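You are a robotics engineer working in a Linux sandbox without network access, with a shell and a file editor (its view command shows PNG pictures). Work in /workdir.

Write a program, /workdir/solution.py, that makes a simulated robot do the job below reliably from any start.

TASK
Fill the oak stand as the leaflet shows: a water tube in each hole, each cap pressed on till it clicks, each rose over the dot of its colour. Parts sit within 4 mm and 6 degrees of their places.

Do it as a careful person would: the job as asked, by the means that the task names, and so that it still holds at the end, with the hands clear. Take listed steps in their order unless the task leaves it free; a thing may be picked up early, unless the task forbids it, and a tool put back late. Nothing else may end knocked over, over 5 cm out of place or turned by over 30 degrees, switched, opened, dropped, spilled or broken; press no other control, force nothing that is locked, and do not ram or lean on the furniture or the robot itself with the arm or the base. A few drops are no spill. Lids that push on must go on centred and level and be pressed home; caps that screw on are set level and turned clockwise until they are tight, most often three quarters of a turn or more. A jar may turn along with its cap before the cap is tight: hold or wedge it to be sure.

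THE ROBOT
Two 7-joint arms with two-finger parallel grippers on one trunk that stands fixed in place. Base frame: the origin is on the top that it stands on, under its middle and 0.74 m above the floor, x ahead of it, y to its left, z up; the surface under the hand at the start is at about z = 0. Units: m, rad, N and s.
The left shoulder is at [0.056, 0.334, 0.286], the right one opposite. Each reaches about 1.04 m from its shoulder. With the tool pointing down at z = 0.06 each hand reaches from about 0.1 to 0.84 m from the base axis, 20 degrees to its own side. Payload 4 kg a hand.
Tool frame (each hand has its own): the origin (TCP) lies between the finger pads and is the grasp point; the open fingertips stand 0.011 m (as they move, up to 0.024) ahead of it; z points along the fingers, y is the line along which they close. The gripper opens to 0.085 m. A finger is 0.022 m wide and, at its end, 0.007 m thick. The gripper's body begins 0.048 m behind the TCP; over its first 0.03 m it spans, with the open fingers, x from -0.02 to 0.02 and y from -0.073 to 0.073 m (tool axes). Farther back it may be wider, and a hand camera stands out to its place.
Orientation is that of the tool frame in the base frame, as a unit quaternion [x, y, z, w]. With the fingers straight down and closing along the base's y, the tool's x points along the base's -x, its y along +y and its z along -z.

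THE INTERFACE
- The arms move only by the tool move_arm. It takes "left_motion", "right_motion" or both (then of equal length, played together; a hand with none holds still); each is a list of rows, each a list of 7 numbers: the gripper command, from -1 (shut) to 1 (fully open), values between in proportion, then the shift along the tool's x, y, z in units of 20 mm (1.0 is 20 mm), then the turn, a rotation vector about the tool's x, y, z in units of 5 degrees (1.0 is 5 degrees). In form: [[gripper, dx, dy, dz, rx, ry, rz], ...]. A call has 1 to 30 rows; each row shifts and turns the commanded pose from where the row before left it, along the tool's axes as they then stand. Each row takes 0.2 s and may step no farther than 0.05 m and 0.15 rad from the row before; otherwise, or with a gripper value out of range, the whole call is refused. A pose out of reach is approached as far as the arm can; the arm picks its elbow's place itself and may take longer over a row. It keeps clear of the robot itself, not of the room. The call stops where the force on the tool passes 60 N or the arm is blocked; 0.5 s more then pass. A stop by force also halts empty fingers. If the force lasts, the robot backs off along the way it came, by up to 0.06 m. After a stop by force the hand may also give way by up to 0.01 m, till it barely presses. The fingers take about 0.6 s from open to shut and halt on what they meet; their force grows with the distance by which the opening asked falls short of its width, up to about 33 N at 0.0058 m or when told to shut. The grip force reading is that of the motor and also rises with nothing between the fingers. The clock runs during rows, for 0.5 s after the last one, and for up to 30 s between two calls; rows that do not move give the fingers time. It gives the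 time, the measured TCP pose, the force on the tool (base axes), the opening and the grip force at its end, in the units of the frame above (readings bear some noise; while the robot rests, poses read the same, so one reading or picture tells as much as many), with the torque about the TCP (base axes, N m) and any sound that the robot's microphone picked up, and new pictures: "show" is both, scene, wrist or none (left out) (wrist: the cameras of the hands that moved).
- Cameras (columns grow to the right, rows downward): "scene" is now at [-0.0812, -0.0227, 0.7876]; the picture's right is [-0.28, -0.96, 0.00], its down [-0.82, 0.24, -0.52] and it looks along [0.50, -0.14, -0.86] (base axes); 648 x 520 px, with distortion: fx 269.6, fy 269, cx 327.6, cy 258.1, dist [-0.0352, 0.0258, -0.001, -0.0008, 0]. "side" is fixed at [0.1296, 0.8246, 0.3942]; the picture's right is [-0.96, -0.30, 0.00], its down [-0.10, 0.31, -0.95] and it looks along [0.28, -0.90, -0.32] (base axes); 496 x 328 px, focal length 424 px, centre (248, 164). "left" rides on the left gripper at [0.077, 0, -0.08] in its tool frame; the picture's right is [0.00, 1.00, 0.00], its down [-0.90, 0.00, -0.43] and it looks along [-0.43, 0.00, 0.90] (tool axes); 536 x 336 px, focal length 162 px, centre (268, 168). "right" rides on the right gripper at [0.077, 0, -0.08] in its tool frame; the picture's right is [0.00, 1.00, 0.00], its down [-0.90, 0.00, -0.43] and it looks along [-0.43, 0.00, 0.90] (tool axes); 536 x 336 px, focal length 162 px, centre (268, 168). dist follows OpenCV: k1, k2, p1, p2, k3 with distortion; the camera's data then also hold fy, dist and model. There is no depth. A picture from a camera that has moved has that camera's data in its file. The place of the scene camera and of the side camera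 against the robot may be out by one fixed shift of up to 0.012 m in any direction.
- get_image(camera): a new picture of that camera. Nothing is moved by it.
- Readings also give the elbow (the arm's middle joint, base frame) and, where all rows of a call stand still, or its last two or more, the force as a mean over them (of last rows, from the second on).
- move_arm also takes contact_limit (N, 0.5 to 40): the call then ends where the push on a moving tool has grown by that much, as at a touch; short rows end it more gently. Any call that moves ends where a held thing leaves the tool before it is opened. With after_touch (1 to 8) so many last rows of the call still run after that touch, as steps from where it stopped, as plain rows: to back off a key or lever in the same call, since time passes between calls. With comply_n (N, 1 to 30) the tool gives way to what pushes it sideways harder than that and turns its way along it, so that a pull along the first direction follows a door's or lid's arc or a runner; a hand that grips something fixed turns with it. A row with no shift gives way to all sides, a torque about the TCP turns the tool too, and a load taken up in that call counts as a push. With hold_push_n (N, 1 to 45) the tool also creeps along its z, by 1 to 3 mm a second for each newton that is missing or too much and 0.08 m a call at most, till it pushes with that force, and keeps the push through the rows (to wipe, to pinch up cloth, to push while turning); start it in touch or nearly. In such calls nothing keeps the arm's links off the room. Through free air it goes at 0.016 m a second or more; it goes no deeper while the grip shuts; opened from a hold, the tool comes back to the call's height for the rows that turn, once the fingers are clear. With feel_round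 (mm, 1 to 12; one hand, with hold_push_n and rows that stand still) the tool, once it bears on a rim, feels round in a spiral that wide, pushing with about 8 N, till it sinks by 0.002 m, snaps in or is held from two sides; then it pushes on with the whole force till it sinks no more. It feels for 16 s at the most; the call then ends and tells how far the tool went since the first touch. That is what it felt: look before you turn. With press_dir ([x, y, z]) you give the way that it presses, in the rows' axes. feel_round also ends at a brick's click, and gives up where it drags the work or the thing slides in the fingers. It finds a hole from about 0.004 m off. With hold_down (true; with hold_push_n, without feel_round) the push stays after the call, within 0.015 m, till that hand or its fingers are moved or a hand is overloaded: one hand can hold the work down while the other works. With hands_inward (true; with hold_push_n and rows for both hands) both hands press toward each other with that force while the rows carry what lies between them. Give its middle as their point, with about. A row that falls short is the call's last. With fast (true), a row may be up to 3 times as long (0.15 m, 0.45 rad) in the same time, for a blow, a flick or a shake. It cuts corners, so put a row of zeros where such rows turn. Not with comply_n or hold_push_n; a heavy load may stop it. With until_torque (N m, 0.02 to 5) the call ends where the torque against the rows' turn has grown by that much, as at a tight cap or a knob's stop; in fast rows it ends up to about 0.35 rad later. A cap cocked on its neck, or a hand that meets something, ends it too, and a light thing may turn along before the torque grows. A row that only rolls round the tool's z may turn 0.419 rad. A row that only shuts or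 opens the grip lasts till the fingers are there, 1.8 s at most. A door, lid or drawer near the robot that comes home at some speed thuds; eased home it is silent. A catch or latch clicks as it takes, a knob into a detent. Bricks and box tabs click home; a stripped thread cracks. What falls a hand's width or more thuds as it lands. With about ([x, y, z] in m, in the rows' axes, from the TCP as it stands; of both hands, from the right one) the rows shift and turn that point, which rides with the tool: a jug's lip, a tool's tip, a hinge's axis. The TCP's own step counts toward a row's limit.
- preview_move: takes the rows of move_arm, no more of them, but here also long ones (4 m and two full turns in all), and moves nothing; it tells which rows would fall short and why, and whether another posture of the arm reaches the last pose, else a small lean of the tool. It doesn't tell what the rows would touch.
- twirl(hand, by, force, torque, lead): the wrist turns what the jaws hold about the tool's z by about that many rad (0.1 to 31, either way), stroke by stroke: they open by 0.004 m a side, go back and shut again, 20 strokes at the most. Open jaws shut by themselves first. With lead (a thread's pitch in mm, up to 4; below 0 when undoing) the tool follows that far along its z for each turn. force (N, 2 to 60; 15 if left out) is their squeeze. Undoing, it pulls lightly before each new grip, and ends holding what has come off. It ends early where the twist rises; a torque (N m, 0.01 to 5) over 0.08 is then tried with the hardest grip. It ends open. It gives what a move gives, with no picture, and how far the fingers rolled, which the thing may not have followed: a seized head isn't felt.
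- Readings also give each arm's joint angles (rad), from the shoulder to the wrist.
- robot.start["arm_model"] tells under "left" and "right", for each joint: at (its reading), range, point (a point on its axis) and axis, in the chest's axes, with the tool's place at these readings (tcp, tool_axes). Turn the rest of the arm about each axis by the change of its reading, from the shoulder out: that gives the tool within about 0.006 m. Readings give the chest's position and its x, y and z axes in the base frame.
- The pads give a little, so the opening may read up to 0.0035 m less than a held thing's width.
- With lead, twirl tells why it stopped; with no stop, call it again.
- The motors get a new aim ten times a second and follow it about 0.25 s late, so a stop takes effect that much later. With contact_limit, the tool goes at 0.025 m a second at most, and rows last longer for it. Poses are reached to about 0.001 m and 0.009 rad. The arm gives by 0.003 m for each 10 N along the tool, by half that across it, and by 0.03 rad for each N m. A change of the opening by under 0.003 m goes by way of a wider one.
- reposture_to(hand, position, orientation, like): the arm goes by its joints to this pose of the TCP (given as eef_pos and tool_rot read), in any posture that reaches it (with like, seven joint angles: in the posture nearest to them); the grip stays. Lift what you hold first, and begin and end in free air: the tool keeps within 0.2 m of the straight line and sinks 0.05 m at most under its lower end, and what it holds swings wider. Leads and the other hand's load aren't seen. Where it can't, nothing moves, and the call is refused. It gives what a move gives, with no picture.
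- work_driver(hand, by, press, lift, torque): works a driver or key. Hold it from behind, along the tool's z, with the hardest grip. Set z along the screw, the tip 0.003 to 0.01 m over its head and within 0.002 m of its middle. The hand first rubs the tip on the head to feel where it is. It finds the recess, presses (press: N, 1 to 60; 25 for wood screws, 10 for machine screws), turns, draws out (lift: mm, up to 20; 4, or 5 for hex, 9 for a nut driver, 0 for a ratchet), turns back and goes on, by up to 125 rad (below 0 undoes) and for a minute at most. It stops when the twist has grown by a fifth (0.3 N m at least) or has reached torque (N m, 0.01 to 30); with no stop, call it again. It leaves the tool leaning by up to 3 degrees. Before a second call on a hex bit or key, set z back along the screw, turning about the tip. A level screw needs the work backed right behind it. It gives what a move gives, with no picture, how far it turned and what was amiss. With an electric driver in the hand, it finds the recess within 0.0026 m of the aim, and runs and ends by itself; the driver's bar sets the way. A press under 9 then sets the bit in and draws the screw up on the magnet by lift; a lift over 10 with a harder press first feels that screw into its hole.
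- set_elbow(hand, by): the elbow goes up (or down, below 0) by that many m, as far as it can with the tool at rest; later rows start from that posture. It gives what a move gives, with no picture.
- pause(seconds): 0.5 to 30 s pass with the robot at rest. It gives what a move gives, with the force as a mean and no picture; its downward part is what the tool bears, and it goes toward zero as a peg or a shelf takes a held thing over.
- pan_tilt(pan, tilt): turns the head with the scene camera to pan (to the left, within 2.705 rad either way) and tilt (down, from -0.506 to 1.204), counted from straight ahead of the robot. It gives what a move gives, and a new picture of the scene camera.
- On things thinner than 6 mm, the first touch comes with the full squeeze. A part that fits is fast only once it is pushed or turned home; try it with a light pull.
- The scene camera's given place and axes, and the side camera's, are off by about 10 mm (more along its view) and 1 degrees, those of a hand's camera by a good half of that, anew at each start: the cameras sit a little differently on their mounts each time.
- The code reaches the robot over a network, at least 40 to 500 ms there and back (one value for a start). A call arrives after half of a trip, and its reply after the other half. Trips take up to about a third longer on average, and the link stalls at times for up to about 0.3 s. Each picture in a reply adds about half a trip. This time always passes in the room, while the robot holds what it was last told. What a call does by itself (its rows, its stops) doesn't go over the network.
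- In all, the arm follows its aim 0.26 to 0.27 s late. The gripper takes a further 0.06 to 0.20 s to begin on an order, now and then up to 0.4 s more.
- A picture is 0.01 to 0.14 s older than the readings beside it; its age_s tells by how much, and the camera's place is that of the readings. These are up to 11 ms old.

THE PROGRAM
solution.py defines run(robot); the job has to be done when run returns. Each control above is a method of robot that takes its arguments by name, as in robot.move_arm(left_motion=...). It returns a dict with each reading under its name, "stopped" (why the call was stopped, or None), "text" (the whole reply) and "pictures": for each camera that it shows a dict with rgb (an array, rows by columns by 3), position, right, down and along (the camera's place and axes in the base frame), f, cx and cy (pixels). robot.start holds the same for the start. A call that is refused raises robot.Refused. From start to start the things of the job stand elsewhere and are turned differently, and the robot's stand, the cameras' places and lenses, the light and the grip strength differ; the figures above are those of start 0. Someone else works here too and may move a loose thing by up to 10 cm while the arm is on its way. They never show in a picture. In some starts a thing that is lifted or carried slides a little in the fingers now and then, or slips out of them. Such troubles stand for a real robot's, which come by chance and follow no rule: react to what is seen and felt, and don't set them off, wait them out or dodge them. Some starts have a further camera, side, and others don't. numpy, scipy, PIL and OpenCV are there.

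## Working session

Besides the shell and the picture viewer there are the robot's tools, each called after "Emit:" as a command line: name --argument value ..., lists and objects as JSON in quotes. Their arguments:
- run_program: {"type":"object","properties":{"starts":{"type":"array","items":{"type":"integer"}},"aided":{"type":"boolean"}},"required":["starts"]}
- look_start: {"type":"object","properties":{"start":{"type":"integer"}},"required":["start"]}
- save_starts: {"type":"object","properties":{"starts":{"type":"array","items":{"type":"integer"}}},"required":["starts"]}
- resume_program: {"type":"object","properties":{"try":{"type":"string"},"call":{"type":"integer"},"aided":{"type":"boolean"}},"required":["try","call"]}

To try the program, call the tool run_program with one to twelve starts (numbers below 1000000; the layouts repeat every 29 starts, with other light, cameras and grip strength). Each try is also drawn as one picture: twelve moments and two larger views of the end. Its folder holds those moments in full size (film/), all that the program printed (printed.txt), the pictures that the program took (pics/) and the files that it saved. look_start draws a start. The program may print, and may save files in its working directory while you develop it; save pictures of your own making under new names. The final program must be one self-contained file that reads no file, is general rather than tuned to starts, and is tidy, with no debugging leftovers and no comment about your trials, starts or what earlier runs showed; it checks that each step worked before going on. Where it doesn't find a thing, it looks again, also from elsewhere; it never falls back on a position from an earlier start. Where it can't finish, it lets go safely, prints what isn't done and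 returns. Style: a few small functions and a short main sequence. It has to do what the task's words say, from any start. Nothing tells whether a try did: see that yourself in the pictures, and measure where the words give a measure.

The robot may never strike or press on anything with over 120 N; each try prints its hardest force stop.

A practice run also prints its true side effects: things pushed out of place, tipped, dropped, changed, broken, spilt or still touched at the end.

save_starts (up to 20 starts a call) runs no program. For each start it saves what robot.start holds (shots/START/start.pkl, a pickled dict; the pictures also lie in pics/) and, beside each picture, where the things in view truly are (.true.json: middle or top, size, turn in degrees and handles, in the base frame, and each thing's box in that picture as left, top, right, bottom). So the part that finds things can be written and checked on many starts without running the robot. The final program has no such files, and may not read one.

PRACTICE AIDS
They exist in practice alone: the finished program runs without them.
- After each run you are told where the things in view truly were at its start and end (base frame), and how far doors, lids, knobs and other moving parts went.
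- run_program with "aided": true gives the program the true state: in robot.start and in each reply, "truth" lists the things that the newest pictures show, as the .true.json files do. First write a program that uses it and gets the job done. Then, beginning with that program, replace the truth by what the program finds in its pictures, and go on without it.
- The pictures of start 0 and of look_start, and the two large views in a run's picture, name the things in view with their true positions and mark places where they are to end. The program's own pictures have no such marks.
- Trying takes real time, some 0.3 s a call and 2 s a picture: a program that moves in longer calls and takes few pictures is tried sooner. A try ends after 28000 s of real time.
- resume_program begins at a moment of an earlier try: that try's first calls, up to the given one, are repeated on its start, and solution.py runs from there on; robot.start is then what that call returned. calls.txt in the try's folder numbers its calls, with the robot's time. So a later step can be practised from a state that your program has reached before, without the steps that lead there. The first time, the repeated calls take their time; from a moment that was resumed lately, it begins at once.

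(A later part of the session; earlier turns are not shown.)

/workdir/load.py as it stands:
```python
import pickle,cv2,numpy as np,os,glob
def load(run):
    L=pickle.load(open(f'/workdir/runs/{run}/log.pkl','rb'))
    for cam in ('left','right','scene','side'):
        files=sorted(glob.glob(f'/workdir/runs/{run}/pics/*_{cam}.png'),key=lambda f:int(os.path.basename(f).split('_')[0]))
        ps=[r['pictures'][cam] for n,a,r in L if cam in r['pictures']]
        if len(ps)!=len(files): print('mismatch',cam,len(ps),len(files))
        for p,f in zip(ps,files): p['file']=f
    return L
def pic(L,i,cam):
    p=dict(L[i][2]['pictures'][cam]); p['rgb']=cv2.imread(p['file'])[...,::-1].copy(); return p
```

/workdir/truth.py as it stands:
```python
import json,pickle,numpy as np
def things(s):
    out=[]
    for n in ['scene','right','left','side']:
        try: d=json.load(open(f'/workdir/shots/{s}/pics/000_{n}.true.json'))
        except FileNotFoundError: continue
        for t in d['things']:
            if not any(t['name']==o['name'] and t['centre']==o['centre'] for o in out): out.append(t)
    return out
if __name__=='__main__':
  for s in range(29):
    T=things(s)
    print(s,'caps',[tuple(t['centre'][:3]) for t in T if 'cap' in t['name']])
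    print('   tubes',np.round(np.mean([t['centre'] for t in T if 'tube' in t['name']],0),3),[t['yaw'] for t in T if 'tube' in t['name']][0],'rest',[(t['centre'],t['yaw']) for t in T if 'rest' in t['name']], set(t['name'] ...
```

```bash
cd /workdir && sed -n 830,1240p main.py
```

```text
        arm.other.park()
        if watch(arm, put(tube, Z * TUBE.grip), [bearing(tube[:3, 2])], 40, 35):
            view = arm.look(cell.screens())
            end = look_again(cell, TUBE, tube, [view]) @ pose(Z * 0.08)
            return hollowness(view, end, 0.004, np.outer(np.arange(-0.06, -0.02, 0.005), Z))
    return 2.2


def open_end_up(cell, tube):
    """The pose of a lying tube with z towards its open end, which is the darker one."""
    ways = tube, end_for_end(TUBE, tube)
    hollows = [end_hollowness(cell, way) for way in ways]
    if max(hollows) < 1.2 * min(hollows):
        raise Cramped(TUBE, tube)
    return ways[np.argmax(hollows)]


def lookouts(arm, kind, part, hand):
    """Poses near the grip from which the hand's camera sees the part, a cap best from straight above."""
    centre = middle(kind, part)
    over = pose((centre - put(part, Z * kind.grip)) * [1, 1, 0] + 0.1 * Z) @ hand
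    poses = [over @ pose([-back, aside, 0]) for back in (0, 0.05) for aside in (0.035, -0.035, 0)]
    if kind.name == 'cap':
        poses[:0] = [hand_pose(centre + Z * height, bearing(-hand[:3, 0]) + turn) @ pose(-X * 0.07)
                     for turn in (0, 45, -45, 90, -90) for height in (0.12, 0.16)]
    poses.append(pose(0.05 * Z) @ hand)
    return [T for T in poses if not hidden(arm.cell.screens(), (T @ arm.camera.mount)[:3, 3], centre)]


def approach(cell, kind, part, hole):
    """Brings a hand over the part to look at it; gives the arm and the roll and tilt of its grip."""
    for arm, roll, tilt in grips(cell, kind, part, hole)[:20]:
        arm.other.park()
        hand = grip_pose(kind, part, roll, tilt)
        if arm.visit(lookouts(arm, kind, part, hand), 0.005, [pose(Z * 0.035) @ hand, hand]):
            cell.tried.append((arm, roll, tilt))
            return arm, roll, tilt
    raise Cramped(kind, part)


def close_on(arm, kind, hole):
    """Grips hard, but a rose's head only in one stroke to a little under its width, which goes with its colour."""
    cell = arm.cell
    if kind is not ROSE:
        arm.set_opening(0)
        cell.strength = arm.read('grip_force') if holding(arm, kind) else cell.strength
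        return
    width = HEAD_WIDTHS[min(HEAD_WIDTHS, key=lambda colour: norm(cell.dots[hole] - colour))]
    for less in (0, 0.0015, 0.003):
        arm.set_opening(kind.opening)
        arm.set_opening(width - less - 0.0058 * ROSE_SQUEEZE / cell.strength)
        if arm.read('grip_force') > ROSE_SQUEEZE / 2:
            break


def holding(arm, kind):
    least = 0.015 if kind is ROSE else 2 * kind.bulk[0][0] - 0.005
    return arm.read('opening') > least and arm.read('grip_force') > 1.5


def pick(cell, kind, part, hole):
    """Takes up the part; gives the arm and the part's pose in its hand."""
    if kind is TUBE and part[2, 2] < 0.7:
        part = open_end_up(cell, part)
    arm, roll, tilt = approach(cell, kind, part, hole)
    views = [arm.look(cell.screens())]
    seen = look_again(cell, kind, part, views)
    if angle(seen[:3, 2], part[:3, 2]) < 45:
        arm.opening = kind.opening
        if not arm.visit([pose(Z * rise) @ grip_pose(kind, seen, roll, tilt) for rise in (0.035, 0.06)], -0.003):
            raise Cramped(kind, seen)
        view = arm.look(cell.screens())
        if view.sees(middle(kind, seen)):
            views.append(view)
            seen = look_again(cell, kind, seen, views)
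    if kind is CAP and not is_upright(seen, views):
        turn_cap(cell, seen, hole)
        raise Setback('the cap had to be turned')
    return arm, lift(arm, kind, hole, seen, grip_pose(kind, seen, roll, tilt))


def lift(arm, kind, hole, part, hand):
    """Goes down to the grip, closes and lifts; gives the part's pose in the hand."""
    arm.go(pose(Z * 0.03) @ hand)
    if not arm.shift(Z * (hand[2, 3] - arm.pose[2, 3]), 0.005, contact_limit=4):
        blocked = arm.pose[2, 3] - hand[2, 3] > 0.005
        arm.shift(Z * (0.05 if blocked else 0.002))
        if blocked:
            raise Cramped(kind, part)
    close_on(arm, kind, hole)
    hold = inv(arm.pose) @ part
    hold[1, 3] -= put(hold, Z * kind.grip)[1]
    if not holding(arm, kind):
        arm.set_opening(kind.opening)
    arm.load, arm.taken_at, arm.cell.clicked = [(kind, hold)], arm.pose, False
    arm.shift(Z * 0.06, 0.012)
    if not holding(arm, kind):
        raise Setback(f'the {kind.name} did not come up')
    return hold


def turn_cap(cell, cap, hole):
    """Turns a cap that is on its side by a quarter turn, and one that is upside down by two."""
    arm, _ = pick(cell, ASKEW_CAP, cap, hole)
    tipped = lay_aside(arm, -np.copysign(np.pi / 2, arm.pose[2, 0]))
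    if cap[2, 2] > 0.7:
        centre = middle(CAP, tipped) * [1, 1, 0] + 0.012 * Z
        turn_cap(cell, axis_pose(centre, -tipped[:3, 2] * [1, 1, 0]) @ pose(-Z * CAP.grip), hole)


def rake(cell, kind, part):
    """Draws a lying part into the open under the tips of the shut fingers, a rose by its head."""
    centre = put(part, Z * kind.grip) if kind is ROSE else middle(kind, part)
    ways = np.array([heading(a) for a in range(0, 360, 15)])
    way = ways[sum(box_distance(cell.boxes()[1:], centre + far * ways) for far in (0.015, 0.03, 0.05)).argmax()]
    top = centre * [1, 1, 0] + Z * (put(part, lathe(kind.bulk))[:, 2].max() + fingertip(0))
    hands = np.array([hand_pose(top + way * off, bearing(way) + turn, tilt) for off in (0, 0.006, 0.012)
                      for tilt in (0, -20, 20) for turn in (0, 180, 90, -90)])
    for arm in sorted(cell.arms, key=lambda arm: -arm.sign * centre[1]):
        arm.other.park()
        arm.opening = 0.
        if arm.visit(pose(Z * 0.03) @ hands[arm.clearance(hands) > -0.002], -0.002):
            if not arm.shift(-Z * 0.038, 0.004, contact_limit=3):
                arm.shift(way * 0.05, 0.005, hold_push_n=4)
            arm.shift(Z * 0.05)
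            break


def lay_aside(arm, tip=0.):
    """Sets the load down on a free spot, tipped by so much from how it was taken; gives its pose there."""
    (kind, hold), lows = arm.load[0], []
    arm.other.park()
    spots = ground(0, 0.03).reshape(-1, 3)
    room = np.minimum(box_distance(arm.cell.boxes()[1:], spots), 0.11)
    spots = spots[np.argsort(norm(spots - 0.35 * X, axis=1) - 5 * room)]
    for spot, yaw in product(spots[:24], np.radians(range(0, 360, 30))):
        hand = pose(turn=Z * yaw) @ pose(turn=turn_of(arm.taken_at)) @ pose(turn=Y * tip)
        body = put(hand @ hold, lathe(kind.bulk))
        lows.append(pose(spot - [*body.mean(0)[:2], body[:, 2].min()]) @ hand)
    arm.visit(pose(Z * 0.04) @ np.array(lows)[arm.clearance(pose(Z * 0.015) @ lows) > 0.006])
    arm.shift(-Z * arm.pose[2, 3], 0.005, contact_limit=3)
    arm.set_opening(kind.opening)
    arm.load, part = [], arm.pose @ hold
    arm.shift(Z * 0.06)
    return part


# ---------------------------------------------------------------- setting in

def load_spheres(kind, hold):
    radius, z = np.transpose(kind.bulk)
    stations = np.linspace(radius[0], z[-1] - min(radius[-1], z[-1] / 2), 9)
    return np.column_stack([put(hold, stations[:, None] * Z), np.interp(stations, z, radius)])


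def watch(arm, point, sides, elevation=25, leeway=75):
    """Brings the hand's camera to see the point from about one of these sides; False if there is no such place."""
    boxes, options = arm.cell.boxes(), []
    for side, distance in product(range(0, 360, 15), (0.16, 0.19, 0.23, 0.27)):
        eye = point + distance * (heading(side) * np.cos(np.radians(elevation)) + Z * np.sin(np.radians(elevation)))
        off = abs(wrap(np.subtract(sides, side))).min()
        cost = off / 20 + distance * 15 + max(-arm.sign * heading(side)[1], 0) * 3
        if off < leeway and not hidden(boxes, eye, point + 0.04 * unit(eye - point)):
            for tilt, roll in product((30, 45, 60), (-np.pi / 2, np.pi / 2)):
                goal = hand_pose(eye, side, tilt) @ pose(turn=Z * roll) @ pose(-arm.camera.mount[:3, 3])
                options.append((cost + tilt / 60 + max(0.06 - arm.comfort([goal])[0], 0) * 30, goal))
    return arm.visit([goal for _, goal in sorted(options, key=lambda option: option[0])], 0.015)


def carry(arm, kind, hole, hold):
    """Brings the part over its hole."""
    paths = (arm.route(over, [seated]) for _, over, seated in places(arm, kind, hole, hold)[:12])
    path = next((path for path in paths if path), None)
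    if not (path and arm.follow(path) and holding(arm, kind)):
        raise Setback(f'the {kind.name} did not get to the stand')


def mouth_of(cell, kind, hole, views):
    """The middle of the opening that takes the part, with z along the way in."""
    if kind is not CAP:
        return cell.seat(kind, hole) @ pose(Z * (kind.entry - kind.seat))
    tube, shares = seated_pose(cell, TUBE, hole, views)
    if shares.max() < 0.4:
        raise Setback('the tube is not in its hole')
    return (tube if shares.min() > 0.5 else cell.seat(TUBE, hole)) @ pose(Z * kind.entry)


def seated_pose(cell, kind, hole, views):
    """The pose of a part that is at its seat, and how well each view bears it out."""
    seat = cell.seat(kind, hole)
    if kind is TUBE:
        return measure(TUBE, seat, views, (0.001, 0.001, 0.002, 0.04, 0.04, 0), 0.02, (0.043, 1))
    if kind is CAP:
        return fit(lathe(CAP.profile), seat, views, (0.003, 0.003, 0.002, 0.03, 0.03, 0), (0.002, 1),
                   reaches=(6, 4, 2, 2))
    stem, shares = fit(lathe([(0.0027, 0.06), (0.0027, 0.13)]), seat @ pose(Z * 0.02), views,
                       (0.001, 0.001, 0, 0.05, 0.05, 0), (0.067, 0.088), reaches=(12, 8, 5, 3, 2, 2))
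    return stem @ pose(-Z * 0.02), shares


def observers(arm, kind, hold, turn):
    """The hands whose cameras see the carried part; the other hand comes to look from its side."""
    foot = put(arm.pose, hold[:3, 3])
    own = bearing((arm.pose @ arm.camera.mount)[:3, 3] - foot) + turn
    point = foot + Z * (0.025 if kind is ROSE else -0.01)
    return [arm] + [arm.other] * watch(arm.other, point, (own - kind.apart, own + kind.apart))


def looks(eyes):
    return [eye.look() for eye in eyes]


def line_up(arm, kind, hole, hold, eyes, least):
    """Measures the part in the hand and moves it over its opening; gives the hold and, if that worked, the opening."""
    slack = (0.004, 0.002, 0.004, 0.15, 0.2, 0) if kind is ROSE else (0.004, 0.0005, 0.004, 0.02, 0.2, 0)
    for _ in range(4):
        views = looks(eyes)
        guess = arm.pose @ aligned_to_fingers(hold)
        part, shares = measure(kind, guess, views, slack, kind.grip, (-1, 0.095), 'dark_green')
        if not holding(arm, kind):
            raise Setback(f'the {kind.name} slipped out')
        if shares.min() < least:
            break
        hold, mouth = inv(arm.pose) @ part, mouth_of(arm.cell, kind, hole, views)
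        goal = aligned(part, mouth @ pose(Z * HOVER))
        if norm(goal[:3, 3] - part[:3, 3]) < 0.008 and angle(goal[:3, 2], part[:3, 2]) < 4:
            return hold, mouth
        if arm.clearance([goal @ inv(hold)], alone=True)[0] < 0 or not arm.go(goal @ inv(hold)):
            break
    return hold, None


def aligned_to_fingers(hold):
    """The hold rolled about the part's axis so that its y is along the fingers' line of closing."""
    return hold @ pose(turn=Z * np.radians(bearing(hold[1, :3]) - 90))


def push_in(arm, kind, hold, mouth):
    """Lowers the part into its opening, feeling round if it bears on the rim; True if it went in."""
    above, down, way = aligned(arm.pose @ hold, mouth @ pose(Z * 0.006)), -mouth[:3, 2], kind.entry - kind.seat
    arm.go(above @ inv(hold), 0.012)
    arm.settle(hold[:3, 3], above[:3, 3])

    def left_to_go():
        return put(inv(mouth) @ arm.pose, hold[:3, 3])[2] + way

    def is_in():
        return arm.cell.clicked or left_to_go() < min(0.008, 0.6 * way)

    arm.shift(down * (left_to_go() + kind.beyond), 0.005, contact_limit=kind.push)
    if not is_in() and kind is not ROSE and holding(arm, kind):
        arm.follow([arm.pose] * 2, hold_push_n=12, feel_round=3, press_dir=(down @ arm.pose[:3, :3]).tolist())
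    return is_in()


def set_in(arm, kind, hole, hold):
    """Sets the carried part in, lets go and checks that it stays."""
    cell = arm.cell
    for turn, least in ((0, 0.5), (30, 0.45), (-30, 0.4), (15, 0.3), (-15, 0.2)):
        eyes = observers(arm, kind, hold, turn)
        hold, mouth = line_up(arm, kind, hole, hold, eyes, least)
        if mouth is not None:
            if push_in(arm, kind, hold, mouth) and (kind is not ROSE or is_seated(cell, kind, hole, looks(eyes[-1:]))):
                break
            arm.shift(Z * (mouth[2, 3] + HOVER - put(arm.pose, hold[:3, 3])[2]), 0.01)
    else:
        raise Setback(f'the {kind.name} did not go in')
    release(arm, kind, hole, hold)
    if kind is ROSE:
        straighten(arm, hole, hold, eyes)
    arm.shift(Z * 0.05)
    if not is_seated(cell, kind, hole, looks(eyes)):
        raise Setback(f'the {kind.name} did not stay in place')


def release(arm, kind, hole, hold):
    """Stands the part upright in the middle of its hole and opens the fingers."""
    seat = arm.cell.seat(kind, hole)
    upright = aligned(arm.pose @ hold, pose(Z * (put(arm.pose, hold[:3, 3])[2] - seat[2, 3])) @ seat)
    arm.go(upright @ inv(hold), 0.004)
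    arm.settle(put(hold, Z * kind.grip), put(upright, Z * kind.grip))
    arm.set_opening(kind.opening + LEEWAY)
    arm.load = []


def straighten(arm, hole, hold, eyes):
    """Takes a rose whose tube has sunk to one side between the open fingers and stands it up again."""
    for _ in range(3):
        cap, shares = seated_pose(arm.cell, CAP, hole, looks(eyes))
        off = (middle(CAP, cap) - middle(CAP, arm.cell.seat(CAP, hole))) * [1, 1, 0]
        if shares.min() < 0.6 or norm(off) < 0.003:
            break
        arm.shift(unit(off) * 0.012, 0.004)
        close_on(arm, ROSE, hole)
        arm.shift(Z * 0.002 - unit(off) * 0.012, 0.004)
        release(arm, ROSE, hole, hold)


def is_seated(cell, kind, hole, views):
    """Whether one of the views shows the part in its place; a cap is darker than the tube under it."""
    for view in views:
        part, shares = seated_pose(cell, kind, hole, [view])
        off = norm(middle(kind, part) - middle(kind, cell.seat(kind, hole)))
        if shares[0] > 0.62 and off < 0.009 and angle(part[:3, 2], Z) < 15:
            if kind is not CAP or hollowness(view, part @ pose(Z * 0.004), 0.003, np.outer([-0.02, -0.03], Z)) > 1.05:
                return True
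    return False


def recount(cell, hole):
    """Looks from two sides which parts are in place at the hole, up to the one that was being set in."""
    count, views = cell.filled[hole], []
    cell.filled[hole] += 1
    for arm in cell.arms:
        arm.other.park()
        if watch(arm, middle(CAP, cell.seat(CAP, hole)), [arm.sign * 35]):
            views.append(arm.look())
    seen = [step + 1 for step in range(count + 1) if is_seated(cell, STEPS[step], hole, views)]
    cell.filled[hole] = max(seen, default=0) if views else count


def press_home(cell, hole):
    """Presses on a cap from above with shut fingers, harder each time, until it has clicked."""
    top = put(cell.seat(CAP, hole), Z * (CAP.bulk[-1][1] + fingertip(0) + 0.015))
    for force, arm in product((6, 15, 25), cell.arms):
        if not cell.clicked:
            arm.other.park()
            arm.opening = 0.
            if arm.visit([hand_pose(top, yaw + 6 * force) for yaw in range(0, 360, 30)], 0.005):
                arm.shift(-Z * 0.025, 0.003, contact_limit=force)
                arm.shift(Z * 0.05)
            arm.opening = 0.085
    return cell.clicked


# ---------------------------------------------------------------- the job

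def next_part(cell, kind, hole):
    """Takes a loose part for this hole off the list, from left to right as the holes are filled."""
    cell.loose.sort(key=lambda loose: -loose[1][1, 3])
    fitting = [k for k, (other, _, colour) in enumerate(cell.loose)
               if other is kind and (colour is None or norm(cell.dots - colour, axis=1).argmin() == hole)]
    if not fitting:
        raise Setback(f'no {kind.name} was seen')
    return cell.loose.pop(fitting[cell.attempt // 2 % len(fitting)])[1]


def let_go(arm):
    """Lays aside what the hand may still hold, and opens the hand."""
    if arm.load and holding(arm, arm.load[0][0]):
        lay_aside(arm)
    arm.opening, arm.load = 0.085, []


def fill(cell, kind, hole):
    """Tries one step at one hole; after a setback it looks anew at the hole and at the table."""
    before, doubtful = cell.filled[hole], cell.attempt > 1
    try:
        arm, hold = pick(cell, kind, next_part(cell, kind, hole), hole)
        doubtful = True
        carry(arm, kind, hole, hold)
        set_in(arm, kind, hole, hold)
        cell.filled[hole], doubtful = before + 1, False
    except Setback as setback:
        print(f'hole {hole + 1}: {setback}')
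        if isinstance(setback, Cramped) and (kind is CAP or setback.part[2, 2] < 0.7 and cell.attempt):
            rake(cell, kind, setback.part)
    for arm in cell.arms:
        let_go(arm)
    if doubtful:
        recount(cell, hole)
    cell.attempt += 1
    if cell.filled[hole] > before:
        cell.attempt, cell.tried, cell.vain = 0, [], []
    if cell.attempt or cell.filled == [1] * 5:
        take_stock(cell, overviews(cell))


def work(cell):
    """Does each step at all holes before the next one; a hole that keeps failing is left as it is."""
    holes, tries = list(range(5)), [0] * 5
    while holes:
        hole = min(holes, key=lambda hole: cell.filled[hole])
        kind = STEPS[cell.filled[hole]]
        fill(cell, kind, hole)
        tries[hole] += 1
        if kind is CAP and cell.filled[hole] == 2 and not press_home(cell, hole):
            print(f'the cap of hole {hole + 1} from the left was not heard to click')
            cell.filled[hole] = 1
            recount(cell, hole)
        if cell.filled[hole] == len(STEPS) or tries[hole] == 14:
            holes.remove(hole)


def run(robot):
    cell = Cell(robot)
    try:
        cell.left.park()
        get_bearings(cell)
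        work(cell)
    except Setback as setback:
        print(setback)
    for arm in cell.arms:
        arm.park()
    for hole, count in enumerate(cell.filled):
        for kind in STEPS[count:]:
            print(f'not done: the {kind.name} of hole {hole + 1} from the left')
```

```bash
cd /workdir && cat dev.py mk.py s.sh o.sh ed.py t_w.py
```

```text
class Logged:
    def __init__(self, robot):
        self.robot, self.start, self.Refused, self.log = robot, robot.start, robot.Refused, []
        self.keep('start', {}, robot.start)
    def keep(self, name, args, reply):
        r = dict(reply)
        r['pictures'] = {c: {k: v for k, v in p.items() if k != 'rgb'} for c, p in reply.get('pictures', {}).items()}
        self.log.append((name, args, r))
    def __getattr__(self, name):
        def call(**args):
            try: reply = getattr(self.robot, name)(**args)
            except self.Refused as e:
                say('REFUSED', name, str(e)[:200]); raise
            self.keep(name, args, reply)
            if name != 'preview_move':
                extra = [l[:260] for l in reply['text'].split('\n') if not l.startswith(('left_', 'right_', 'chest', 'head', 'time', 'pictures', 'left joints', 'right joints'))]
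                if extra: say('    .', name, extra)
            return reply
        return call

def say(*t):
    print(len(LOG.log) - 1, *t, file=OUT, flush=True)
def mm(v): return np.round(np.asarray(v) * 1000, 1)
def ps(T): return f'{mm(T[:3,3])} lean {angle(T[:3,2],Z):.1f}@{bearing(T[:3,2]):.0f}'
def truth_near(kind, T):
    c = put(T, Z * kind.bulk[-1][1] / 2)
    for n, a, r in LOG.log[:-4:-1]:
        ts = [t for t in r.get('truth') or [] if {'tube': 'water', 'cap': 'cap', 'rose': 'single'}[kind.name] in t['name']]
        if ts:
            t = min(ts, key=lambda t: norm(t['centre'] - c))
            return f"err {mm(c - t['centre'])} true tilt {t['tilt']}"
    return ''
def spy(name, after):
    f = globals()[name]
    def g(*a, **k):
        r = f(*a, **k); after(r, *a, **k); return r
    globals()[name] = g
spy('measure', lambda r, kind, guess, views, slack, pivot, *a: say('  measure', kind.name, ps(r[0]), 'moved', mm((inv(guess) @ r[0] @ pose(Z * pivot))[:3, 3] - Z * pivot), 'turned %.1f' % angle(guess[:3, 2], r[0][:3, 2]), r[1].round(2), truth_near(kind, r[0])))
MEAS = []
spy('measure', lambda r, kind, guess, views, slack, pivot, shown=(-1, 1), channel=None: MEAS.append((kind.name, guess, [v.i for v in views], slack, pivot, shown, r)))
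_look = Arm.look
def _look2(self, *a):
    v = _look(self, *a); v.i = len(LOG.log) - 1; return v
Arm.look = _look2
spy('fit', lambda r, *a, **k: say('CALIB', r[1].round(2), [(mm((inv(c.given) @ c.mount)[:3, 3]), np.degrees(turn_of(inv(c.given) @ c.mount)).round(2)) for c in k['cameras']]) if k.get('cameras') else None)
spy('seated_pose', lambda r, cell, kind, hole, views: say('  seated', kind.name, mm(put(r[0], Z * min(kind.bulk[-1][1], 0.095)) - put(cell.seat(kind, hole), Z * min(kind.bulk[-1][1], 0.095))), r[1].round(2), truth_near(kind, r[0])))
spy('approach', lambda r, cell, kind, part, hole: say('PICK', kind.name, hole, r[0].side, r[1:], ps(part), 't=%.0f' % cell.reply['time']))
spy('pick', lambda r, *a: say('  picked', mm(r[0].read('opening')), r[0].read('grip_force')))
spy('carry', lambda r, arm, *a: say('  carried', mm(arm.pose[:3, 3]), 'cam', round(bearing(arm.pose[:3, 0])), mm(arm.read('opening')), arm.read('grip_force'), np.round(arm.read('joint angles'), 1)))
spy('watch', lambda r, arm, point, sides, *a: say('  watch', r, arm.side, round(bearing((arm.pose @ arm.camera.mount)[:3, 3] - point)), 'wanted', np.round(sides), 'dist', mm(norm((arm.pose @ arm.camera.mount)[:3, 3] - point)), 'tilt', round(angle(arm.pose[:3, 2], -Z)), np.round(arm.read('joint angles'), 1)))
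spy('push_in', lambda r, arm, kind, hold, mouth: say('  push', r, 'foot', mm(put(arm.pose, hold[:3, 3]) - mouth[:3, 3]), 'F', arm.read('force')))
spy('is_seated', lambda r, cell, kind, hole, views: say('  is_seated', r, truth_near(kind, cell.seat(kind, hole))))
spy('take_stock', lambda r, cell, views: len(cell.dots) and say('STOCK', len(views), *[f'{k.name[0]}{np.rint(middle(k, p) * 1000).astype(int).tolist()}' + ('L' if p[2, 2] < 0.7 and k is not ROSE else '') + (f'{norm(cell.dots - c, axis=1).argmin()}/{norm(cell.dots - c, axis=1).min():.2f}' if c is not None else '') for k, p, c in cell.loose]))
spy('get_bearings', lambda r, cell: say('STAND', ps(cell.stand), cell.dots.astype(float).round(2).tolist()))
spy('hollowness', lambda r, *a: say('  hollow %.2f' % r))
spy('look_again', lambda r, cell, kind, part, views: say('  look_again', ps(r), truth_near(kind, r)) if r[2, 2] < 0.7 and kind is not ROSE else None)
spy('close_on', lambda r, arm, kind, hole: kind is ROSE and say('  closed', mm(arm.opening), mm(arm.read('opening')), arm.read('grip_force')))
spy('recount', lambda r, cell, hole: say('RECOUNT', cell.filled))
spy('lay_aside', lambda r, *a: say('  set_down', ps(r)))
_init = Setback.__init__
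class Enough(BaseException): pass
SETBACKS = []
def _setback(self, *a):
    say('SETBACK', *a); _init(self, *a); SETBACKS.append(a)
    if len(SETBACKS) > MAX_SETBACKS: raise Enough()
Setback.__init__ = _setback

KINDS = {k.name: k for k in STEPS}
STATES = {}
def snapshot(cell):
    STATES[len(LOG.log) - 1] = dict(stand=cell.stand, dots=cell.dots, furniture=list(cell.furniture), filled=list(cell.filled), strength=cell.strength, attempt=cell.attempt,
        loose=[(k.name, p, c) for k, p, c in cell.loose],
        arms={a.side: dict({k: v for k, v in vars(a).items() if k not in ('cell', 'camera', 'load')}, camera=dict(vars(a.camera))) for a in cell.arms})
def restore(robot, st):
    cell = Cell.__new__(Cell)
    cell.robot, cell.reply = robot, robot.start
    cell.stand, cell.dots, cell.furniture, cell.filled = st['stand'], st['dots'], st['furniture'], list(st['filled'])
    cell.loose = [(KINDS[k], p, c) for k, p, c in st['loose']]; cell.strength = st.get('strength', 36); cell.clicked = False; cell.tried = []; cell.vain = []; cell.attempt = st.get('attempt', 0)
    for side, d in st['arms'].items():
        a = Arm.__new__(Arm); vars(a).update(d); a.cell, a.load = cell, []
        a.camera = Camera.__new__(Camera); vars(a.camera).update(d['camera']); setattr(cell, side, a)
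    cell.arms = cell.left, cell.right
    return cell
_fill = fill
def fill(cell, kind, hole):
    snapshot(cell); say('STATE', cell.filled, 't=%.0f' % cell.reply['time'], 'cpu %.0f' % __import__('time').process_time())
    if STOP_AT and sum(cell.filled) >= STOP_AT: raise Enough()
    return _fill(cell, kind, hole)

_run = run
def run(robot):
    import pickle, base64
    global LOG, OUT
    np.set_printoptions(suppress=True, linewidth=200)
    OUT = open('out.txt', 'w')
    LOG = Logged(robot)
    try:
        if 'experiment' in globals():
            experiment(restore(LOG, pickle.loads(base64.b64decode(RESUME))) if RESUME else Cell(LOG))
        elif RESUME:
            cell = restore(LOG, pickle.loads(base64.b64decode(RESUME)))
            work(cell)
            for arm in cell.arms: arm.park()
        else:
            _run(LOG)
    except Enough:
        print('stopped early')
    finally:
        pickle.dump(LOG.log, open('log.pkl', 'wb')); pickle.dump(STATES, open('states.pkl', 'wb')); pickle.dump(MEAS, open('meas.pkl', 'wb'))
spy('rake', lambda r, cell, kind, part: say('RAKE', ps(part), truth_near(kind, part)))
import argparse,pickle,base64
p=argparse.ArgumentParser(); p.add_argument('--resume',nargs=2); p.add_argument('--max',type=int,default=3); p.add_argument('--stop',type=int,default=0); p.add_argument('--extra'); a=p.parse_args()
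res=None
if a.resume: res=base64.b64encode(pickle.dumps(pickle.load(open(f'runs/{a.resume[0]}/states.pkl','rb'))[int(a.resume[1])])).decode()
s=open('main.py').read()+open('dev.py').read()+f'\nMAX_SETBACKS={a.max}\nSTOP_AT={a.stop}\nRESUME={res!r}\n'+(open(a.extra).read() if a.extra else '')
compile(s,'solution.py','exec'); open('solution.py','w').write(s)
#!/bin/bash
# summary: setbacks, touches, weak shares, big errors
python3 - "$@" <<'P'
import sys,re
for run in sys.argv[1:]:
    print('==',run)
    lines=open(f'/workdir/runs/{run}/out.txt').read().split('\n'); last=''
    for l in lines:
        show=False
        if 'PICK' in l: last=' '.join(l.split()[:7]); continue
        if re.search('SETBACK|RECOUNT|REFUSED|out of reach|thud|left the tool|push False|is_seated False|watch False|DROPPED|look_again|set_down|blocked|force stop|CALIB',l): show=True
        m=re.search(r'measure (\w+).*turned (\S+) \[([\d. ]+)\]( err \[([-\d. ]+)\])?',l)
        if m:
            sh=[float(x) for x in m.group(3).split()]; er=[abs(float(x)) for x in (m.group(5) or '0').split()]
            if min(sh)<0.5 or max(er)>(5 if m.group(1)=='rose' else 2) or float(m.group(2))>6: show=True
        m=re.search(r'is_seated True err \[([-\d. ]+)\] true tilt (\d+)',l)
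        if m and (max(abs(float(x)) for x in m.group(1).split())>3.2 or int(m.group(2))>2): show=True
        m=re.search(r'hollow (\S+)',l)
        if m and float(m.group(1))>1.3: show=True
        m=re.search(r'picked (\S+) (\S+)',l)
        if m and 'rose' in last and float(m.group(2))>11.5: show=True
        if show:
            if last: print(last); last=''
            print(re.sub(r'move_arm \[.','',l)[:170])
    print([l for l in lines if 'STATE' in l][-1:])
P
#!/bin/bash
cut -c1-${W:-175} runs/$1/out.txt | sed -e 's/move_arm \["stopped in row \([0-9]*\) ([a-z]* hand): the force on the tool changed.*/touch \1/' -e "s/move_arm \['heard: snap'.*/snap/"
import re
class Ed:
    def __init__(self,f='main.py'): self.f=f; self.s=open(f).read()
    def rep(self,a,b):
        assert self.s.count(a)==1,(self.s.count(a),a)
        self.s=self.s.replace(a,b)
    def fn(self,name,new,indent=''):
        L=self.s.split('\n'); i=[k for k,l in enumerate(L) if l.startswith(indent+'def '+name+'(')]
        assert len(i)==1,(name,i); i=i[0]; j=i+1
        while j<len(L) and (L[j]=='' or L[j].startswith(indent+' ')): j+=1
        while L[j-1]=='': j-=1
        self.s='\n'.join(L[:i]+new.rstrip('\n').split('\n')+L[j:])
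        self.s=re.sub(r'\n{4,}','\n\n\n',self.s)
    def save(self): open(self.f,'w').write(self.s)
from off import *
import sys,os,main
from multiprocessing import Pool
src=open('main.py').read()
import re
body=src[src.index('def fit('):src.index('def likeness')]
old="""        x = least_squares(lambda x: np.concatenate(misses(x) + [x / 2]), x, loss='cauchy', f_scale=reach / 5,
                          max_nfev=12).x
"""
assert old in body
def variant(neff,k):
    new=f"""        c = reach / 5
        x = least_squares(lambda x: np.concatenate([np.sign(m) * c * np.sqrt(np.log1p((m / c) ** 2) * min({neff} / max(len(m), 1), 1)) for m in misses(x)] + [x * {k}]), x, max_nfev=12).x
"""
    ns=vars(main).copy(); exec(body.replace(old,new),ns); return ns['fit']
V={'old':main.fit,'n1000':variant(1000,0.5),'n40':variant(40,0.5),'n20':variant(20,0.5),'n10':variant(10,0.5),'n5':variant(5,0.5)}
def one(run):
    out=[]
    L=load(run); M=pickle.load(open(f'runs/{run}/meas.pkl','rb'))
    for name,guess,ids,slack,pivot,shown,r in M:
        if name!=sys.argv[1]: continue
        k=KINDS[name]; c=middle(k,r[0])
        if c[2]<0.1 or slack[3]==0.06: continue
        ts=[t for n,a,rr in L[ids[-1]:ids[0]-1:-1] for t in rr.get('truth') or [] if NAMES[name] in t['name']]
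        if not ts and run<'042': continue
        t=min(ts,key=lambda t:norm(t['centre']-c)) if ts else None
        if t and (norm(t['centre']-c)>0.02 or abs(t['tilt']-angle(r[0][:3,2],Z))>15): continue
        cell=cell_of(run,ids[-1]); vs=[view_at(cell,L,i) for i in ids]
        row={}
        for ch,f in V.items():
            main.fit=f
            T,sh=main.measure(k,guess,vs,slack,pivot,shown,'dark_green')
            row[ch]=(mm(middle(k,T)-t['centre']) if t else None,angle(T[:3,2],Z)-t['tilt'] if t else None,sh,inv(vs[0].carrier)@T)
        out.append((run,ids,c[2],row))
    return out
if __name__=='__main__':
    runs=[r for r in sorted(os.listdir('runs')) if r>='030' and os.path.exists(f'runs/{r}/meas.pkl')]
    with Pool(2) as p: allres=sum(p.map(one,runs,1),[])
    pickle.dump(allres,open(f'w_{sys.argv[1]}.pkl','wb'))
    res=[r for r in allres if r[3]['old'][0] is not None]
    for ch in V:
        e=np.array([r[3][ch][0] for r in res]); a=np.abs([r[3][ch][1] for r in res]); s=np.array([r[3][ch][2].min() for r in res]); h=norm(e[:,:2],axis=1)
        d=[norm(p[3][ch][3][:3,3]-q[3][ch][3][:3,3])*1000 for p,q in zip(allres,allres[1:]) if p[0]==q[0] and q[1][0]-p[1][-1]<5]
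        print(ch,len(e),'xy',np.percentile(h,[50,90,97,100]),'z',np.percentile(e[:,2],[3,50,97]),'ang',np.percentile(a,[50,90,97,100]),'share',np.percentile(s,[0,3,10,25,50]),'repeat',len(d),np.percentile(d,[50,75,90,100]))
```

```bash
cd /workdir && cp main.py old/main_042.py && ./o.sh 042_start341 | awk '$1>=270 && $1<=420' | head -70; cat off.py
```

```text
276   seated cap [-0.5 -1.  -0.1] [1.] 
276   hollow 2.88
276   is_seated True 
276 STATE [2, 2, 1, 1, 1] t=479 cpu 27
280 PICK cap 2 left (15, 0) [472.5 100.    1.5] lean 0.0@0 t=490
281   measure cap [476.1  97.2   1.5] lean 0.0@0 moved [ 3.6 -2.8  0. ] turned 0.0 [1.] 
284   measure cap [476.3  97.1   0.7] lean 0.0@0 moved [ 0.1 -0.  -0.8] turned 0.0 [1.   0.95] 
284   hollow 1.08
288   picked 23.9 33.8
299   carried [ 263.3 -178.3  164.4] cam 150 23.9 33.9 [ 1.8  1.1  1.5  1.4 -1.1  1.6 -3.1]
301   watch True right 0 wanted [ -1. 309.] dist 156.7 tilt 30 [ 0.4  0.7 -0.1  1.6 -0.2  1.3 -2. ]
303   measure cap [ 264.  -178.8  139.7] lean 2.4@-41 moved [-0.  -0.2  0.9] turned 2.0 [1.   0.88] 
303   measure tube [ 264.4 -179.    11.6] lean 0.4@13 moved [-0.4  0.9 -0.4] turned 0.4 [1. 1.] 
303   seated tube [ 0.1  1.  -0.4] [1. 1.] 
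308     . snap
308   push True foot [-0.3 -0.3 -7.5] F [0.4, 0.4, -0.2]
312     . move_arm ["left hand out of reach, approached as far as the arm can: row 1 (row 1: the arm would meet the robot's body; short by 0.015 m and 0.0 rad)"]
314   seated cap [ 3.2 -2.2 -1.5] [0.98] 
314   hollow 1.77
314   is_seated True 
314 STATE [2, 2, 2, 1, 1] t=526 cpu 28
323     . move_arm ["left hand out of reach, approached as far as the arm can: row 1 (row 1: the arm would meet the robot's body; short by 0.041 m and 0.0 rad)"]
325     . move_arm ["left hand out of reach, approached as far as the arm can: row 1 (row 1: the arm would meet the robot's body; short by 0.02 m and 0.0 rad)"]
332     . move_arm ["left hand out of reach, approached as far as the arm can: row 1 (row 1: the arm would meet the robot's body; short by 0.039 m and 0.0 rad)"]
339     . move_arm ["left hand out of reach, approached as far as the arm can: row 1 (row 1: the arm would meet the robot's body; short by 0.031 m and 0.0 rad)"]
346     . move_arm ["left hand out of reach, approached as far as the arm can: row 1 (row 1: the arm would meet the robot's body; short by 0.038 m and 0.0 rad)"]
354     . move_arm ["left hand out of reach, approached as far as the arm can: row 1 (row 1: the arm would meet the robot's body; short by 0.038 m and 0.0 rad)"]
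356     . move_arm ["left hand out of reach, approached as far as the arm can: row 1 (row 1: the arm would meet the robot's body; short by 0.011 m and 0.0 rad)"]
358     . move_arm ["left hand out of reach, approached as far as the arm can: row 1 (row 1: the arm would meet the robot's body; short by 0.011 m and 0.0 rad)"]
372     . move_arm ["left hand out of reach, approached as far as the arm can: row 1 (row 1: the arm would meet the robot's body; short by 0.011 m and 0.0 rad)"]
380     . move_arm ["left hand out of reach, approached as far as the arm can: row 1 (row 1: the arm would meet the robot's body; short by 0.011 m and 0.0 rad)"]
from main import *
from load import *
from truth import things
import time,pickle
np.set_printoptions(precision=2,suppress=True,linewidth=190)
def mm(v): return np.round(np.asarray(v) * 1000, 1)
def ps(T): return f'{mm(T[:3,3])} lean {angle(T[:3,2],Z):.1f}@{bearing(T[:3,2]):.0f}'
KINDS={k.name:k for k in STEPS}
NAMES={'tube': 'water', 'cap': 'cap', 'rose': 'single'}
def truth_near(L,i,kind,T):
    c=put(T,Z*kind.bulk[-1][1]/2)
    for n,a,r in L[i:max(i-3,0):-1]:
        ts=[t for t in r.get('truth') or [] if NAMES[kind.name] in t['name']]
        if ts:
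            t=min(ts,key=lambda t:norm(t['centre']-c)); return f"err {mm(c-t['centre'])} true tilt {t['tilt']}"
def cell_of(run,at=None):
    S=pickle.load(open(f'/workdir/runs/{run}/states.pkl','rb')); st=S[max([k for k in S if k<=at] or [min(S)]) if at is not None else min(S)]
    cell=Cell.__new__(Cell)
    cell.stand, cell.dots, cell.furniture, cell.filled = st['stand'], st['dots'], st['furniture'], list(st['filled'])
    cell.loose = [(KINDS[k], p, c) for k, p, c in st['loose']]
    for side, d in st['arms'].items():
        a = Arm.__new__(Arm); vars(a).update(d); a.cell, a.load = cell, []
        a.camera = Camera.__new__(Camera); vars(a.camera).update(d['camera']); setattr(cell, side, a)
    cell.arms = cell.left, cell.right; cell.attempt=st.get('attempt',0); cell.tried=[]; cell.vain=[]
    return cell
def view_at(cell,L,i):
    r=L[i][2]; side=[s for s in r['pictures'] if s in ('left','right')][0]; cell.reply=r; arm=getattr(cell,side)
    v=View(pic(L,i,side),arm.camera,arm.pose,arm.boxes()+arm.other.boxes()); v.file=r['pictures'][side]['file']; v.i=i; v.side=side
    return v
def looks(L,lo,hi): return [i for i in range(max(lo,1),min(hi+1,len(L))) if L[i][2].get('pictures')]
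def draw(v,shapes,scale=4,half=60,centre=None):
    im=cv2.resize(cv2.imread(v.file),None,fx=scale,fy=scale,interpolation=cv2.INTER_CUBIC)
    for pts,col in shapes:
        mix,_=outline(v,pts); P=mix@pts
        for p,s in zip(v.project(P),v.sees(P)): cv2.circle(im,tuple(np.rint((p+0.5)*scale).astype(int)),1,col if s else (255,0,0),-1)
    c=np.rint((v.project(shapes[0][0].mean(0) if centre is None else centre)+0.5)*scale).astype(int); h=half*scale
    im=cv2.copyMakeBorder(im,h,h,h,h,0); c=np.clip(c,0,[536*scale,336*scale])
    im=im[c[1]:c[1]+2*h,c[0]:c[0]+2*h].copy(); cv2.putText(im,f'{v.i} {v.side}',(3,14),0,0.5,(0,0,255),1); return im
def sheet(ims,cols,out='v/a.png'):
    ims=list(ims)
    while len(ims)%cols: ims.append(ims[0]*0)
    cv2.imwrite(out,np.vstack([np.hstack(ims[i:i+cols]) for i in range(0,len(ims),cols)]))
```

```bash
cd /workdir && ./s.sh 042_start327 042_start328 | grep -v hollow
```

```text
== 042_start327
63 CALIB [0.   0.   1.   1.   0.17 1.   0.91 1.   1.   1.   1.   1.   1.   1.   1.   1.   1.   0.66] [(array([ 0.1, -0.2, -2.2]), array([-0.7 , -0.23, -0.34])), (array([ 
229 PICK cap 0 left (270, -45)
239   watch False right -61 wanted [-215.   95.] dist 685.1 tilt 0 [-0.9  0.  -0.5  1.7  0.   1.4  0.4]
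245   push False foot [-0.8  1.3 -1.9] F [0.6, -0.6, 9.2]
246   watch False right -61 wanted [-184.  126.] dist 686.6 tilt 0 [-0.9  0.  -0.5  1.7  0.   1.4  0.4]
253   push False foot [-0.4  0.1 -1.4] F [0.0, 0.2, 7.4]
258   measure cap [114.2  63.5 134.4] lean 2.0@-87 moved [ 0.6  0.  -0. ] turned 0.3 [1.   0.37] 
285   watch False right 0 wanted [-199.  111.] dist 160.0 tilt 30 [ 0.7  0.9 -0.6  1.4 -0.   1.2 -2.7]
304 PICK cap 1 right (315, 7)
340 PICK cap 2 right (0, 0)
368 PICK cap 3 right (345, 15)
395 PICK cap 4 right (345, 30)
409   measure tube [ 115.6 -224.2   12.6] lean 1.1@74 moved [ 0.7 -0.1  0.6] turned 1.1 [0.31 1.  ] 
421 PICK rose 0 right (0, -90)
430   picked 42.4 11.8
['550 STATE [3, 3, 3, 3, 2] t=1087 cpu 49']
== 042_start328
62 CALIB [0.   0.   0.93 1.   0.97 0.94 0.78 0.92 0.95 0.99 1.   0.99 0.45 1.   1.   1.   1.   0.57] [(array([-5.1,  4.8,  2.1]), array([-0.23,  0.28,  0.46])), (array([-
234 PICK cap 0 right (0, 0)
238   measure cap [341.2 214.9   1.4] lean 0.0@0 moved [ 0.   0.  -0.1] turned 0.0 [1. 0.] 
238 SETBACK the cap is not where it was seen
262 PICK cap 0 right (300, 15)
286   push False foot [ 2.2  0.9 -1.9] F [0.7, -0.2, 8.2]
291   measure cap [169.5  16.4 134.9] lean 16.8@28 moved [-0.1  0.4  0.6] turned 13.1 [0.92 0.71] 
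291   measure tube [164.7  13.1  13.1] lean 3.0@56 moved [ 0.2 -0.3  1.1] turned 3.0 [0.38 1.  ] 
297   measure tube [160.1   9.2  12.1] lean 6.4@47 moved [-3.4 -3.5 -0. ] turned 6.4 [0.57 1.  ] 
303   push False foot [-1.7  1.5  1.6] F [-0.7, 0.1, 8.0]
308   measure cap [164.5  15.8 132.5] lean 2.9@116 moved [ 0.6  0.1 -1. ] turned 6.3 [1.   0.81] 
308   measure tube [163.   13.6  14.9] lean 6.4@22 moved [-0.1  0.1  2.8] turned 6.4 [0.59 1.  ] 
329 PICK cap 1 right (0, 0)
365 PICK cap 2 left (0, 7)
394 PICK cap 3 left (180, 0)
424 PICK cap 4 right (345, 30)
438   measure cap [ 165.  -275.   139.1] lean 9.2@39 moved [-0.3  0.   1.7] turned 9.0 [0.67 0.78] 
438   measure tube [ 165.  -273.8   13.2] lean 1.2@76 moved [0.  0.3 1.2] turned 1.2 [0.42 0.98] 
489 PICK rose 1 right (0, -90)
520 SETBACK no rose was seen
584 PICK rose 3 right (355, -90)
599   measure rose [ 137.1 -162.4  141.4] lean 14.9@-53 moved [ 4.3  0.1 -5. ] turned 15.2 [1. 1.] 
['614 STATE [3, 3, 3, 3, 2] t=1005 cpu 72']
```

```bash
cd /workdir && ./o.sh 042_start328 | awk '$1>=230 && $1<=330' ; ./o.sh 042_start327 | awk '$1>=226 && $1<=302'; cat t_a.py
```

```text
232 STOCK 6 r[294, -314, 26]3/0.01 r[302, -231, 26]1/0.14 r[277, -379, 26]4/0.07 r[286, -459, 26]0/0.12 r[244, -527, 26]2/0.10 c[338, 215, 8] c[333, -143, 8] c[73, 167, 8] c[1
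232 STATE [1, 1, 1, 1, 1] t=387 cpu 22
234 PICK cap 0 right (0, 0) [337.5 215.    1.5] lean 0.0@0 t=395
235   measure cap [341.1 214.9   1.5] lean 0.0@0 moved [ 3.6 -0.1  0. ] turned 0.0 [1.] 
238   measure cap [341.2 214.9   1.4] lean 0.0@0 moved [ 0.   0.  -0.1] turned 0.0 [1. 0.] 
238 SETBACK the cap is not where it was seen
260 STOCK 6 r[299, -231, 26]1/0.10 r[291, -314, 26]3/0.02 r[274, -379, 26]4/0.07 r[259, -454, 26]0/0.31 r[279, -532, 26]0/0.05 c[345, 152, 8] c[333, -140, 8] c[68, 167, 8] c[1
260 STATE [1, 1, 1, 1, 1] t=433 cpu 44
262 PICK cap 0 right (300, 15) [ 67.5 167.5   1.5] lean 0.0@0 t=457
263   measure cap [ 72.7 167.    1.5] lean 0.0@0 moved [ 5.2 -0.5  0. ] turned 0.0 [1.] 
266   measure cap [ 72.7 167.    2.1] lean 0.0@0 moved [-0.  -0.1  0.6] turned 0.0 [1.   0.78] 
266   hollow 1.02
270   picked 22.7 38.9
272   carried [173.7  16.5 167. ] cam 180 22.7 39.4 [ 0.9  0.4 -0.2  1.9 -0.2  1.   2.1]
274   watch True left 29 wanted [-330.  -20.] dist 190.6 tilt 30 [-0.3  0.6 -0.8  2.1 -0.1  0.9  0.5]
276   measure cap [168.   16.8 137.9] lean 4.9@-150 moved [-0.3 -0.1 -0.9] turned 4.9 [0.88 0.74] 
276   measure tube [163.5  14.2  13.9] lean 4.5@19 moved [-0.1  0.4  1.8] turned 4.5 [0.57 1.  ] 
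276   seated tube [4.4 2.  1.6] [0.57 1.  ] 
279   measure cap [171.5  16.2 139.4] lean 10.3@23 moved [-0.1 -0.   1. ] turned 5.7 [0.91 0.73] 
279   measure tube [164.4  14.   12.2] lean 1.9@27 moved [-0.1  0.   0.2] turned 1.9 [0.71 0.96] 
279   seated tube [1.6 0.9 0.1] [0.71 0.96] 
282   measure cap [167.1  15.5 135.7] lean 0.6@42 moved [-0.1 -0.1 -0.1] turned 1.3 [0.95 0.82] 
282   measure tube [163.7  14.2  12.9] lean 3.5@20 moved [-0.2  0.3  0.9] turned 3.5 [0.64 0.98] 
282   seated tube [3.2 1.6 0.8] [0.64 0.98] 
285     . touch 4
286     . move_arm ['the right tool went since the first touch: [0.0014, 0.0002, -0.0008]']
286   push False foot [ 2.2  0.9 -1.9] F [0.7, -0.2, 8.2]
289   watch True left 46 wanted [-304.    6.] dist 190.0 tilt 30 [-0.4  1.2 -1.5  1.9  0.8  1.1  2.5]
291   measure cap [169.5  16.4 134.9] lean 16.8@28 moved [-0.1  0.4  0.6] turned 13.1 [0.92 0.71] 
291   measure tube [164.7  13.1  13.1] lean 3.0@56 moved [ 0.2 -0.3  1.1] turned 3.0 [0.38 1.  ] 
291   seated tube [2.  2.3 1. ] [0.38 1.  ] 
294   measure cap [165.7  14.1 137. ] lean 4.6@-174 moved [-0.1 -0.  -0.5] turned 4.3 [1.   0.73] 
294   measure tube [161.9  10.4  11.4] lean 4.1@53 moved [-2.3 -2.8 -0.7] turned 4.1 [0.81 1.  ] 
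294   seated tube [ 0.3  0.6 -0.8] [0.81 1.  ] 
297   measure cap [167.3  17.6 136.3] lean 8.1@27 moved [0.1 0.1 0.5] turned 4.9 [1.   0.52] 
297   measure tube [160.1   9.2  12.1] lean 6.4@47 moved [-3.4 -3.5 -0. ] turned 6.4 [0.57 1.  ] 
297   seated tube [ 1.1  1.4 -0.4] [0.57 1.  ] 
302     . touch 3
303     . move_arm ['the right tool went since the first touch: [-0.0013, 0.0005, -0.0001]']
303   push False foot [-1.7  1.5  1.6] F [-0.7, 0.1, 8.0]
306   watch True left 15 wanted [-358.  -48.] dist 188.9 tilt 30 [ 0.   1.3 -1.5  1.6  0.8  1.4  2.9]
308   measure cap [164.5  15.8 132.5] lean 2.9@116 moved [ 0.6  0.1 -1. ] turned 6.3 [1.   0.81] 
308   measure tube [163.   13.6  14.9] lean 6.4@22 moved [-0.1  0.1  2.8] turned 6.4 [0.59 1.  ] 
308   seated tube [6.1 2.6 2.4] [0.59 1.  ] 
311   measure cap [175.9  19.  139.2] lean 7.0@19 moved [-0.1  0.   0.2] turned 0.7 [0.98 0.68] 
311   measure tube [164.6  13.9  11.7] lean 1.9@39 moved [-0.   0.  -0.3] turned 1.9 [0.76 1.  ] 
311   seated tube [ 1.5  1.3 -0.4] [0.76 1.  ] 
314   measure cap [168.4  15.9 136. ] lean 1.0@42 moved [-0.1 -0.1  0.1] turned 1.0 [1.   0.76] 
314   measure tube [164.9  13.8  11.6] lean 1.4@58 moved [ 0.1 -0.1 -0.4] turned 1.4 [0.55 1.  ] 
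314   seated tube [ 0.8  1.2 -0.4] [0.55 1.  ] 
317     . touch 4
318     . move_arm ['the right tool went since the first touch: [0.0002, -0.0005, -0.0008]', 'heard: snap', 'stopped in row 2 (right hand): it sank and bears again, or is held
318   push True foot [ 0.5 -0.9 -7.8] F [-0.6, -0.8, 0.9]
324   seated cap [0.3 0.7 0.3] [0.79] 
324   hollow 2.52
324   is_seated True 
324 STATE [2, 1, 1, 1, 1] t=561 cpu 47
329 PICK cap 1 right (0, 0) [345.  152.5   1.5] lean 0.0@0 t=573
330   measure cap [347.3 153.6   1.5] lean 0.0@0 moved [2.3 1.1 0. ] turned 0.0 [1.] 
229 PICK cap 0 left (270, -45) [ 62.5 405.    1.5] lean 0.0@0 t=475
230   measure cap [ 63.2 402.2   1.5] lean 0.0@0 moved [ 0.7 -2.8  0. ] turned 0.0 [0.98] 
233   measure cap [ 62.9 400.5  -0.2] lean 0.0@0 moved [-0.3 -1.7 -1.7] turned 0.0 [0.98 0.89] 
233   hollow 1.22
237   picked 24.0 44.2
239   carried [121.1  54.2 164. ] cam -60 24.0 44.0 [ 0.8  0.9 -0.8  1.6  0.2  1.6 -0.6]
239   watch False right -61 wanted [-215.   95.] dist 685.1 tilt 0 [-0.9  0.  -0.5  1.7  0.   1.4  0.4]
240   measure cap [115.   65.8 138.9] lean 1.3@-148 moved [1.5 0.1 0.5] turned 1.3 [0.97] 
240   measure tube [114.8  64.8  12.2] lean 1.6@-73 moved [-0.2 -0.   0.2] turned 1.6 [1.] 
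240   seated tube [ 0.3 -1.6  0.1] [1.] 
244     . touch 4
245     . move_arm ['the left tool went since the first touch: [-0.0007, 0.0014, -0.0007]']
245   push False foot [-0.8  1.3 -1.9] F [0.6, -0.6, 9.2]
246   watch False right -61 wanted [-184.  126.] dist 686.6 tilt 0 [-0.9  0.  -0.5  1.7  0.   1.4  0.4]
247   measure cap [114.   64.5 134.8] lean 1.9@-75 moved [ 0.5  0.1 -0.2] turned 0.3 [1.] 
247   measure tube [114.   64.5  11.6] lean 1.7@-79 moved [-1.  -0.3 -0.4] turned 1.7 [1.] 
247   seated tube [-0.7 -2.  -0.5] [1.] 
252     . touch 4
253     . move_arm ['the left tool went since the first touch: [-0.0012, -0.001, -0.0003]']
253   push False foot [-0.4  0.1 -1.4] F [0.0, 0.2, 7.4]
256   watch True right 0 wanted [-244.   66.] dist 159.3 tilt 30 [ 0.7  0.9 -0.6  1.4 -0.   1.2 -2.7]
258   measure cap [114.2  63.5 134.4] lean 2.0@-87 moved [ 0.6  0.  -0. ] turned 0.3 [1.   0.37] 
285   watch False right 0 wanted [-199.  111.] dist 160.0 tilt 30 [ 0.7  0.9 -0.6  1.4 -0.   1.2 -2.7]
286   measure cap [114.2  63.6 134.4] lean 2.7@-73 moved [ 0.7 -0.1 -0.1] turned 1.1 [1.] 
286   measure tube [114.   64.3  11.3] lean 1.0@-64 moved [-1.1 -0.3 -0.7] turned 1.0 [1.] 
286   seated tube [-0.7 -1.2 -0.8] [1.] 
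290     . touch 4
291     . move_arm ['the left tool went since the first touch: [0.0003, 0.0009, -0.0009]', 'heard: snap', 'stopped in row 2 (left hand): it sank and bears again, or is held fr
291   push True foot [-0.6  1.5 -8.8] F [-0.1, 0.7, 0.7]
297   seated cap [-1.6 -0.1 -0.3] [1.] 
297   hollow 1.79
297   is_seated True 
297 STATE [2, 1, 1, 1, 1] t=601 cpu 39
from off import *
import sys
run=sys.argv[1]; L=load(run); M=pickle.load(open(f'runs/{run}/meas.pkl','rb'))
want=[int(a) for a in sys.argv[2:]]; ims=[]
for name,guess,ids,slack,pivot,shown,r in M:
    if ids[-1] in want and (name!='tube' or slack[1]==0.0005):
        cell=cell_of(run,ids[-1]); k=KINDS[name]
        for i in ids:
            v=view_at(cell,L,i); ims.append(draw(v,[(put(r[0],lathe(k.profile)),(0,0,255))],4,int(os.environ.get('H',50))))
sheet(ims,4)
```

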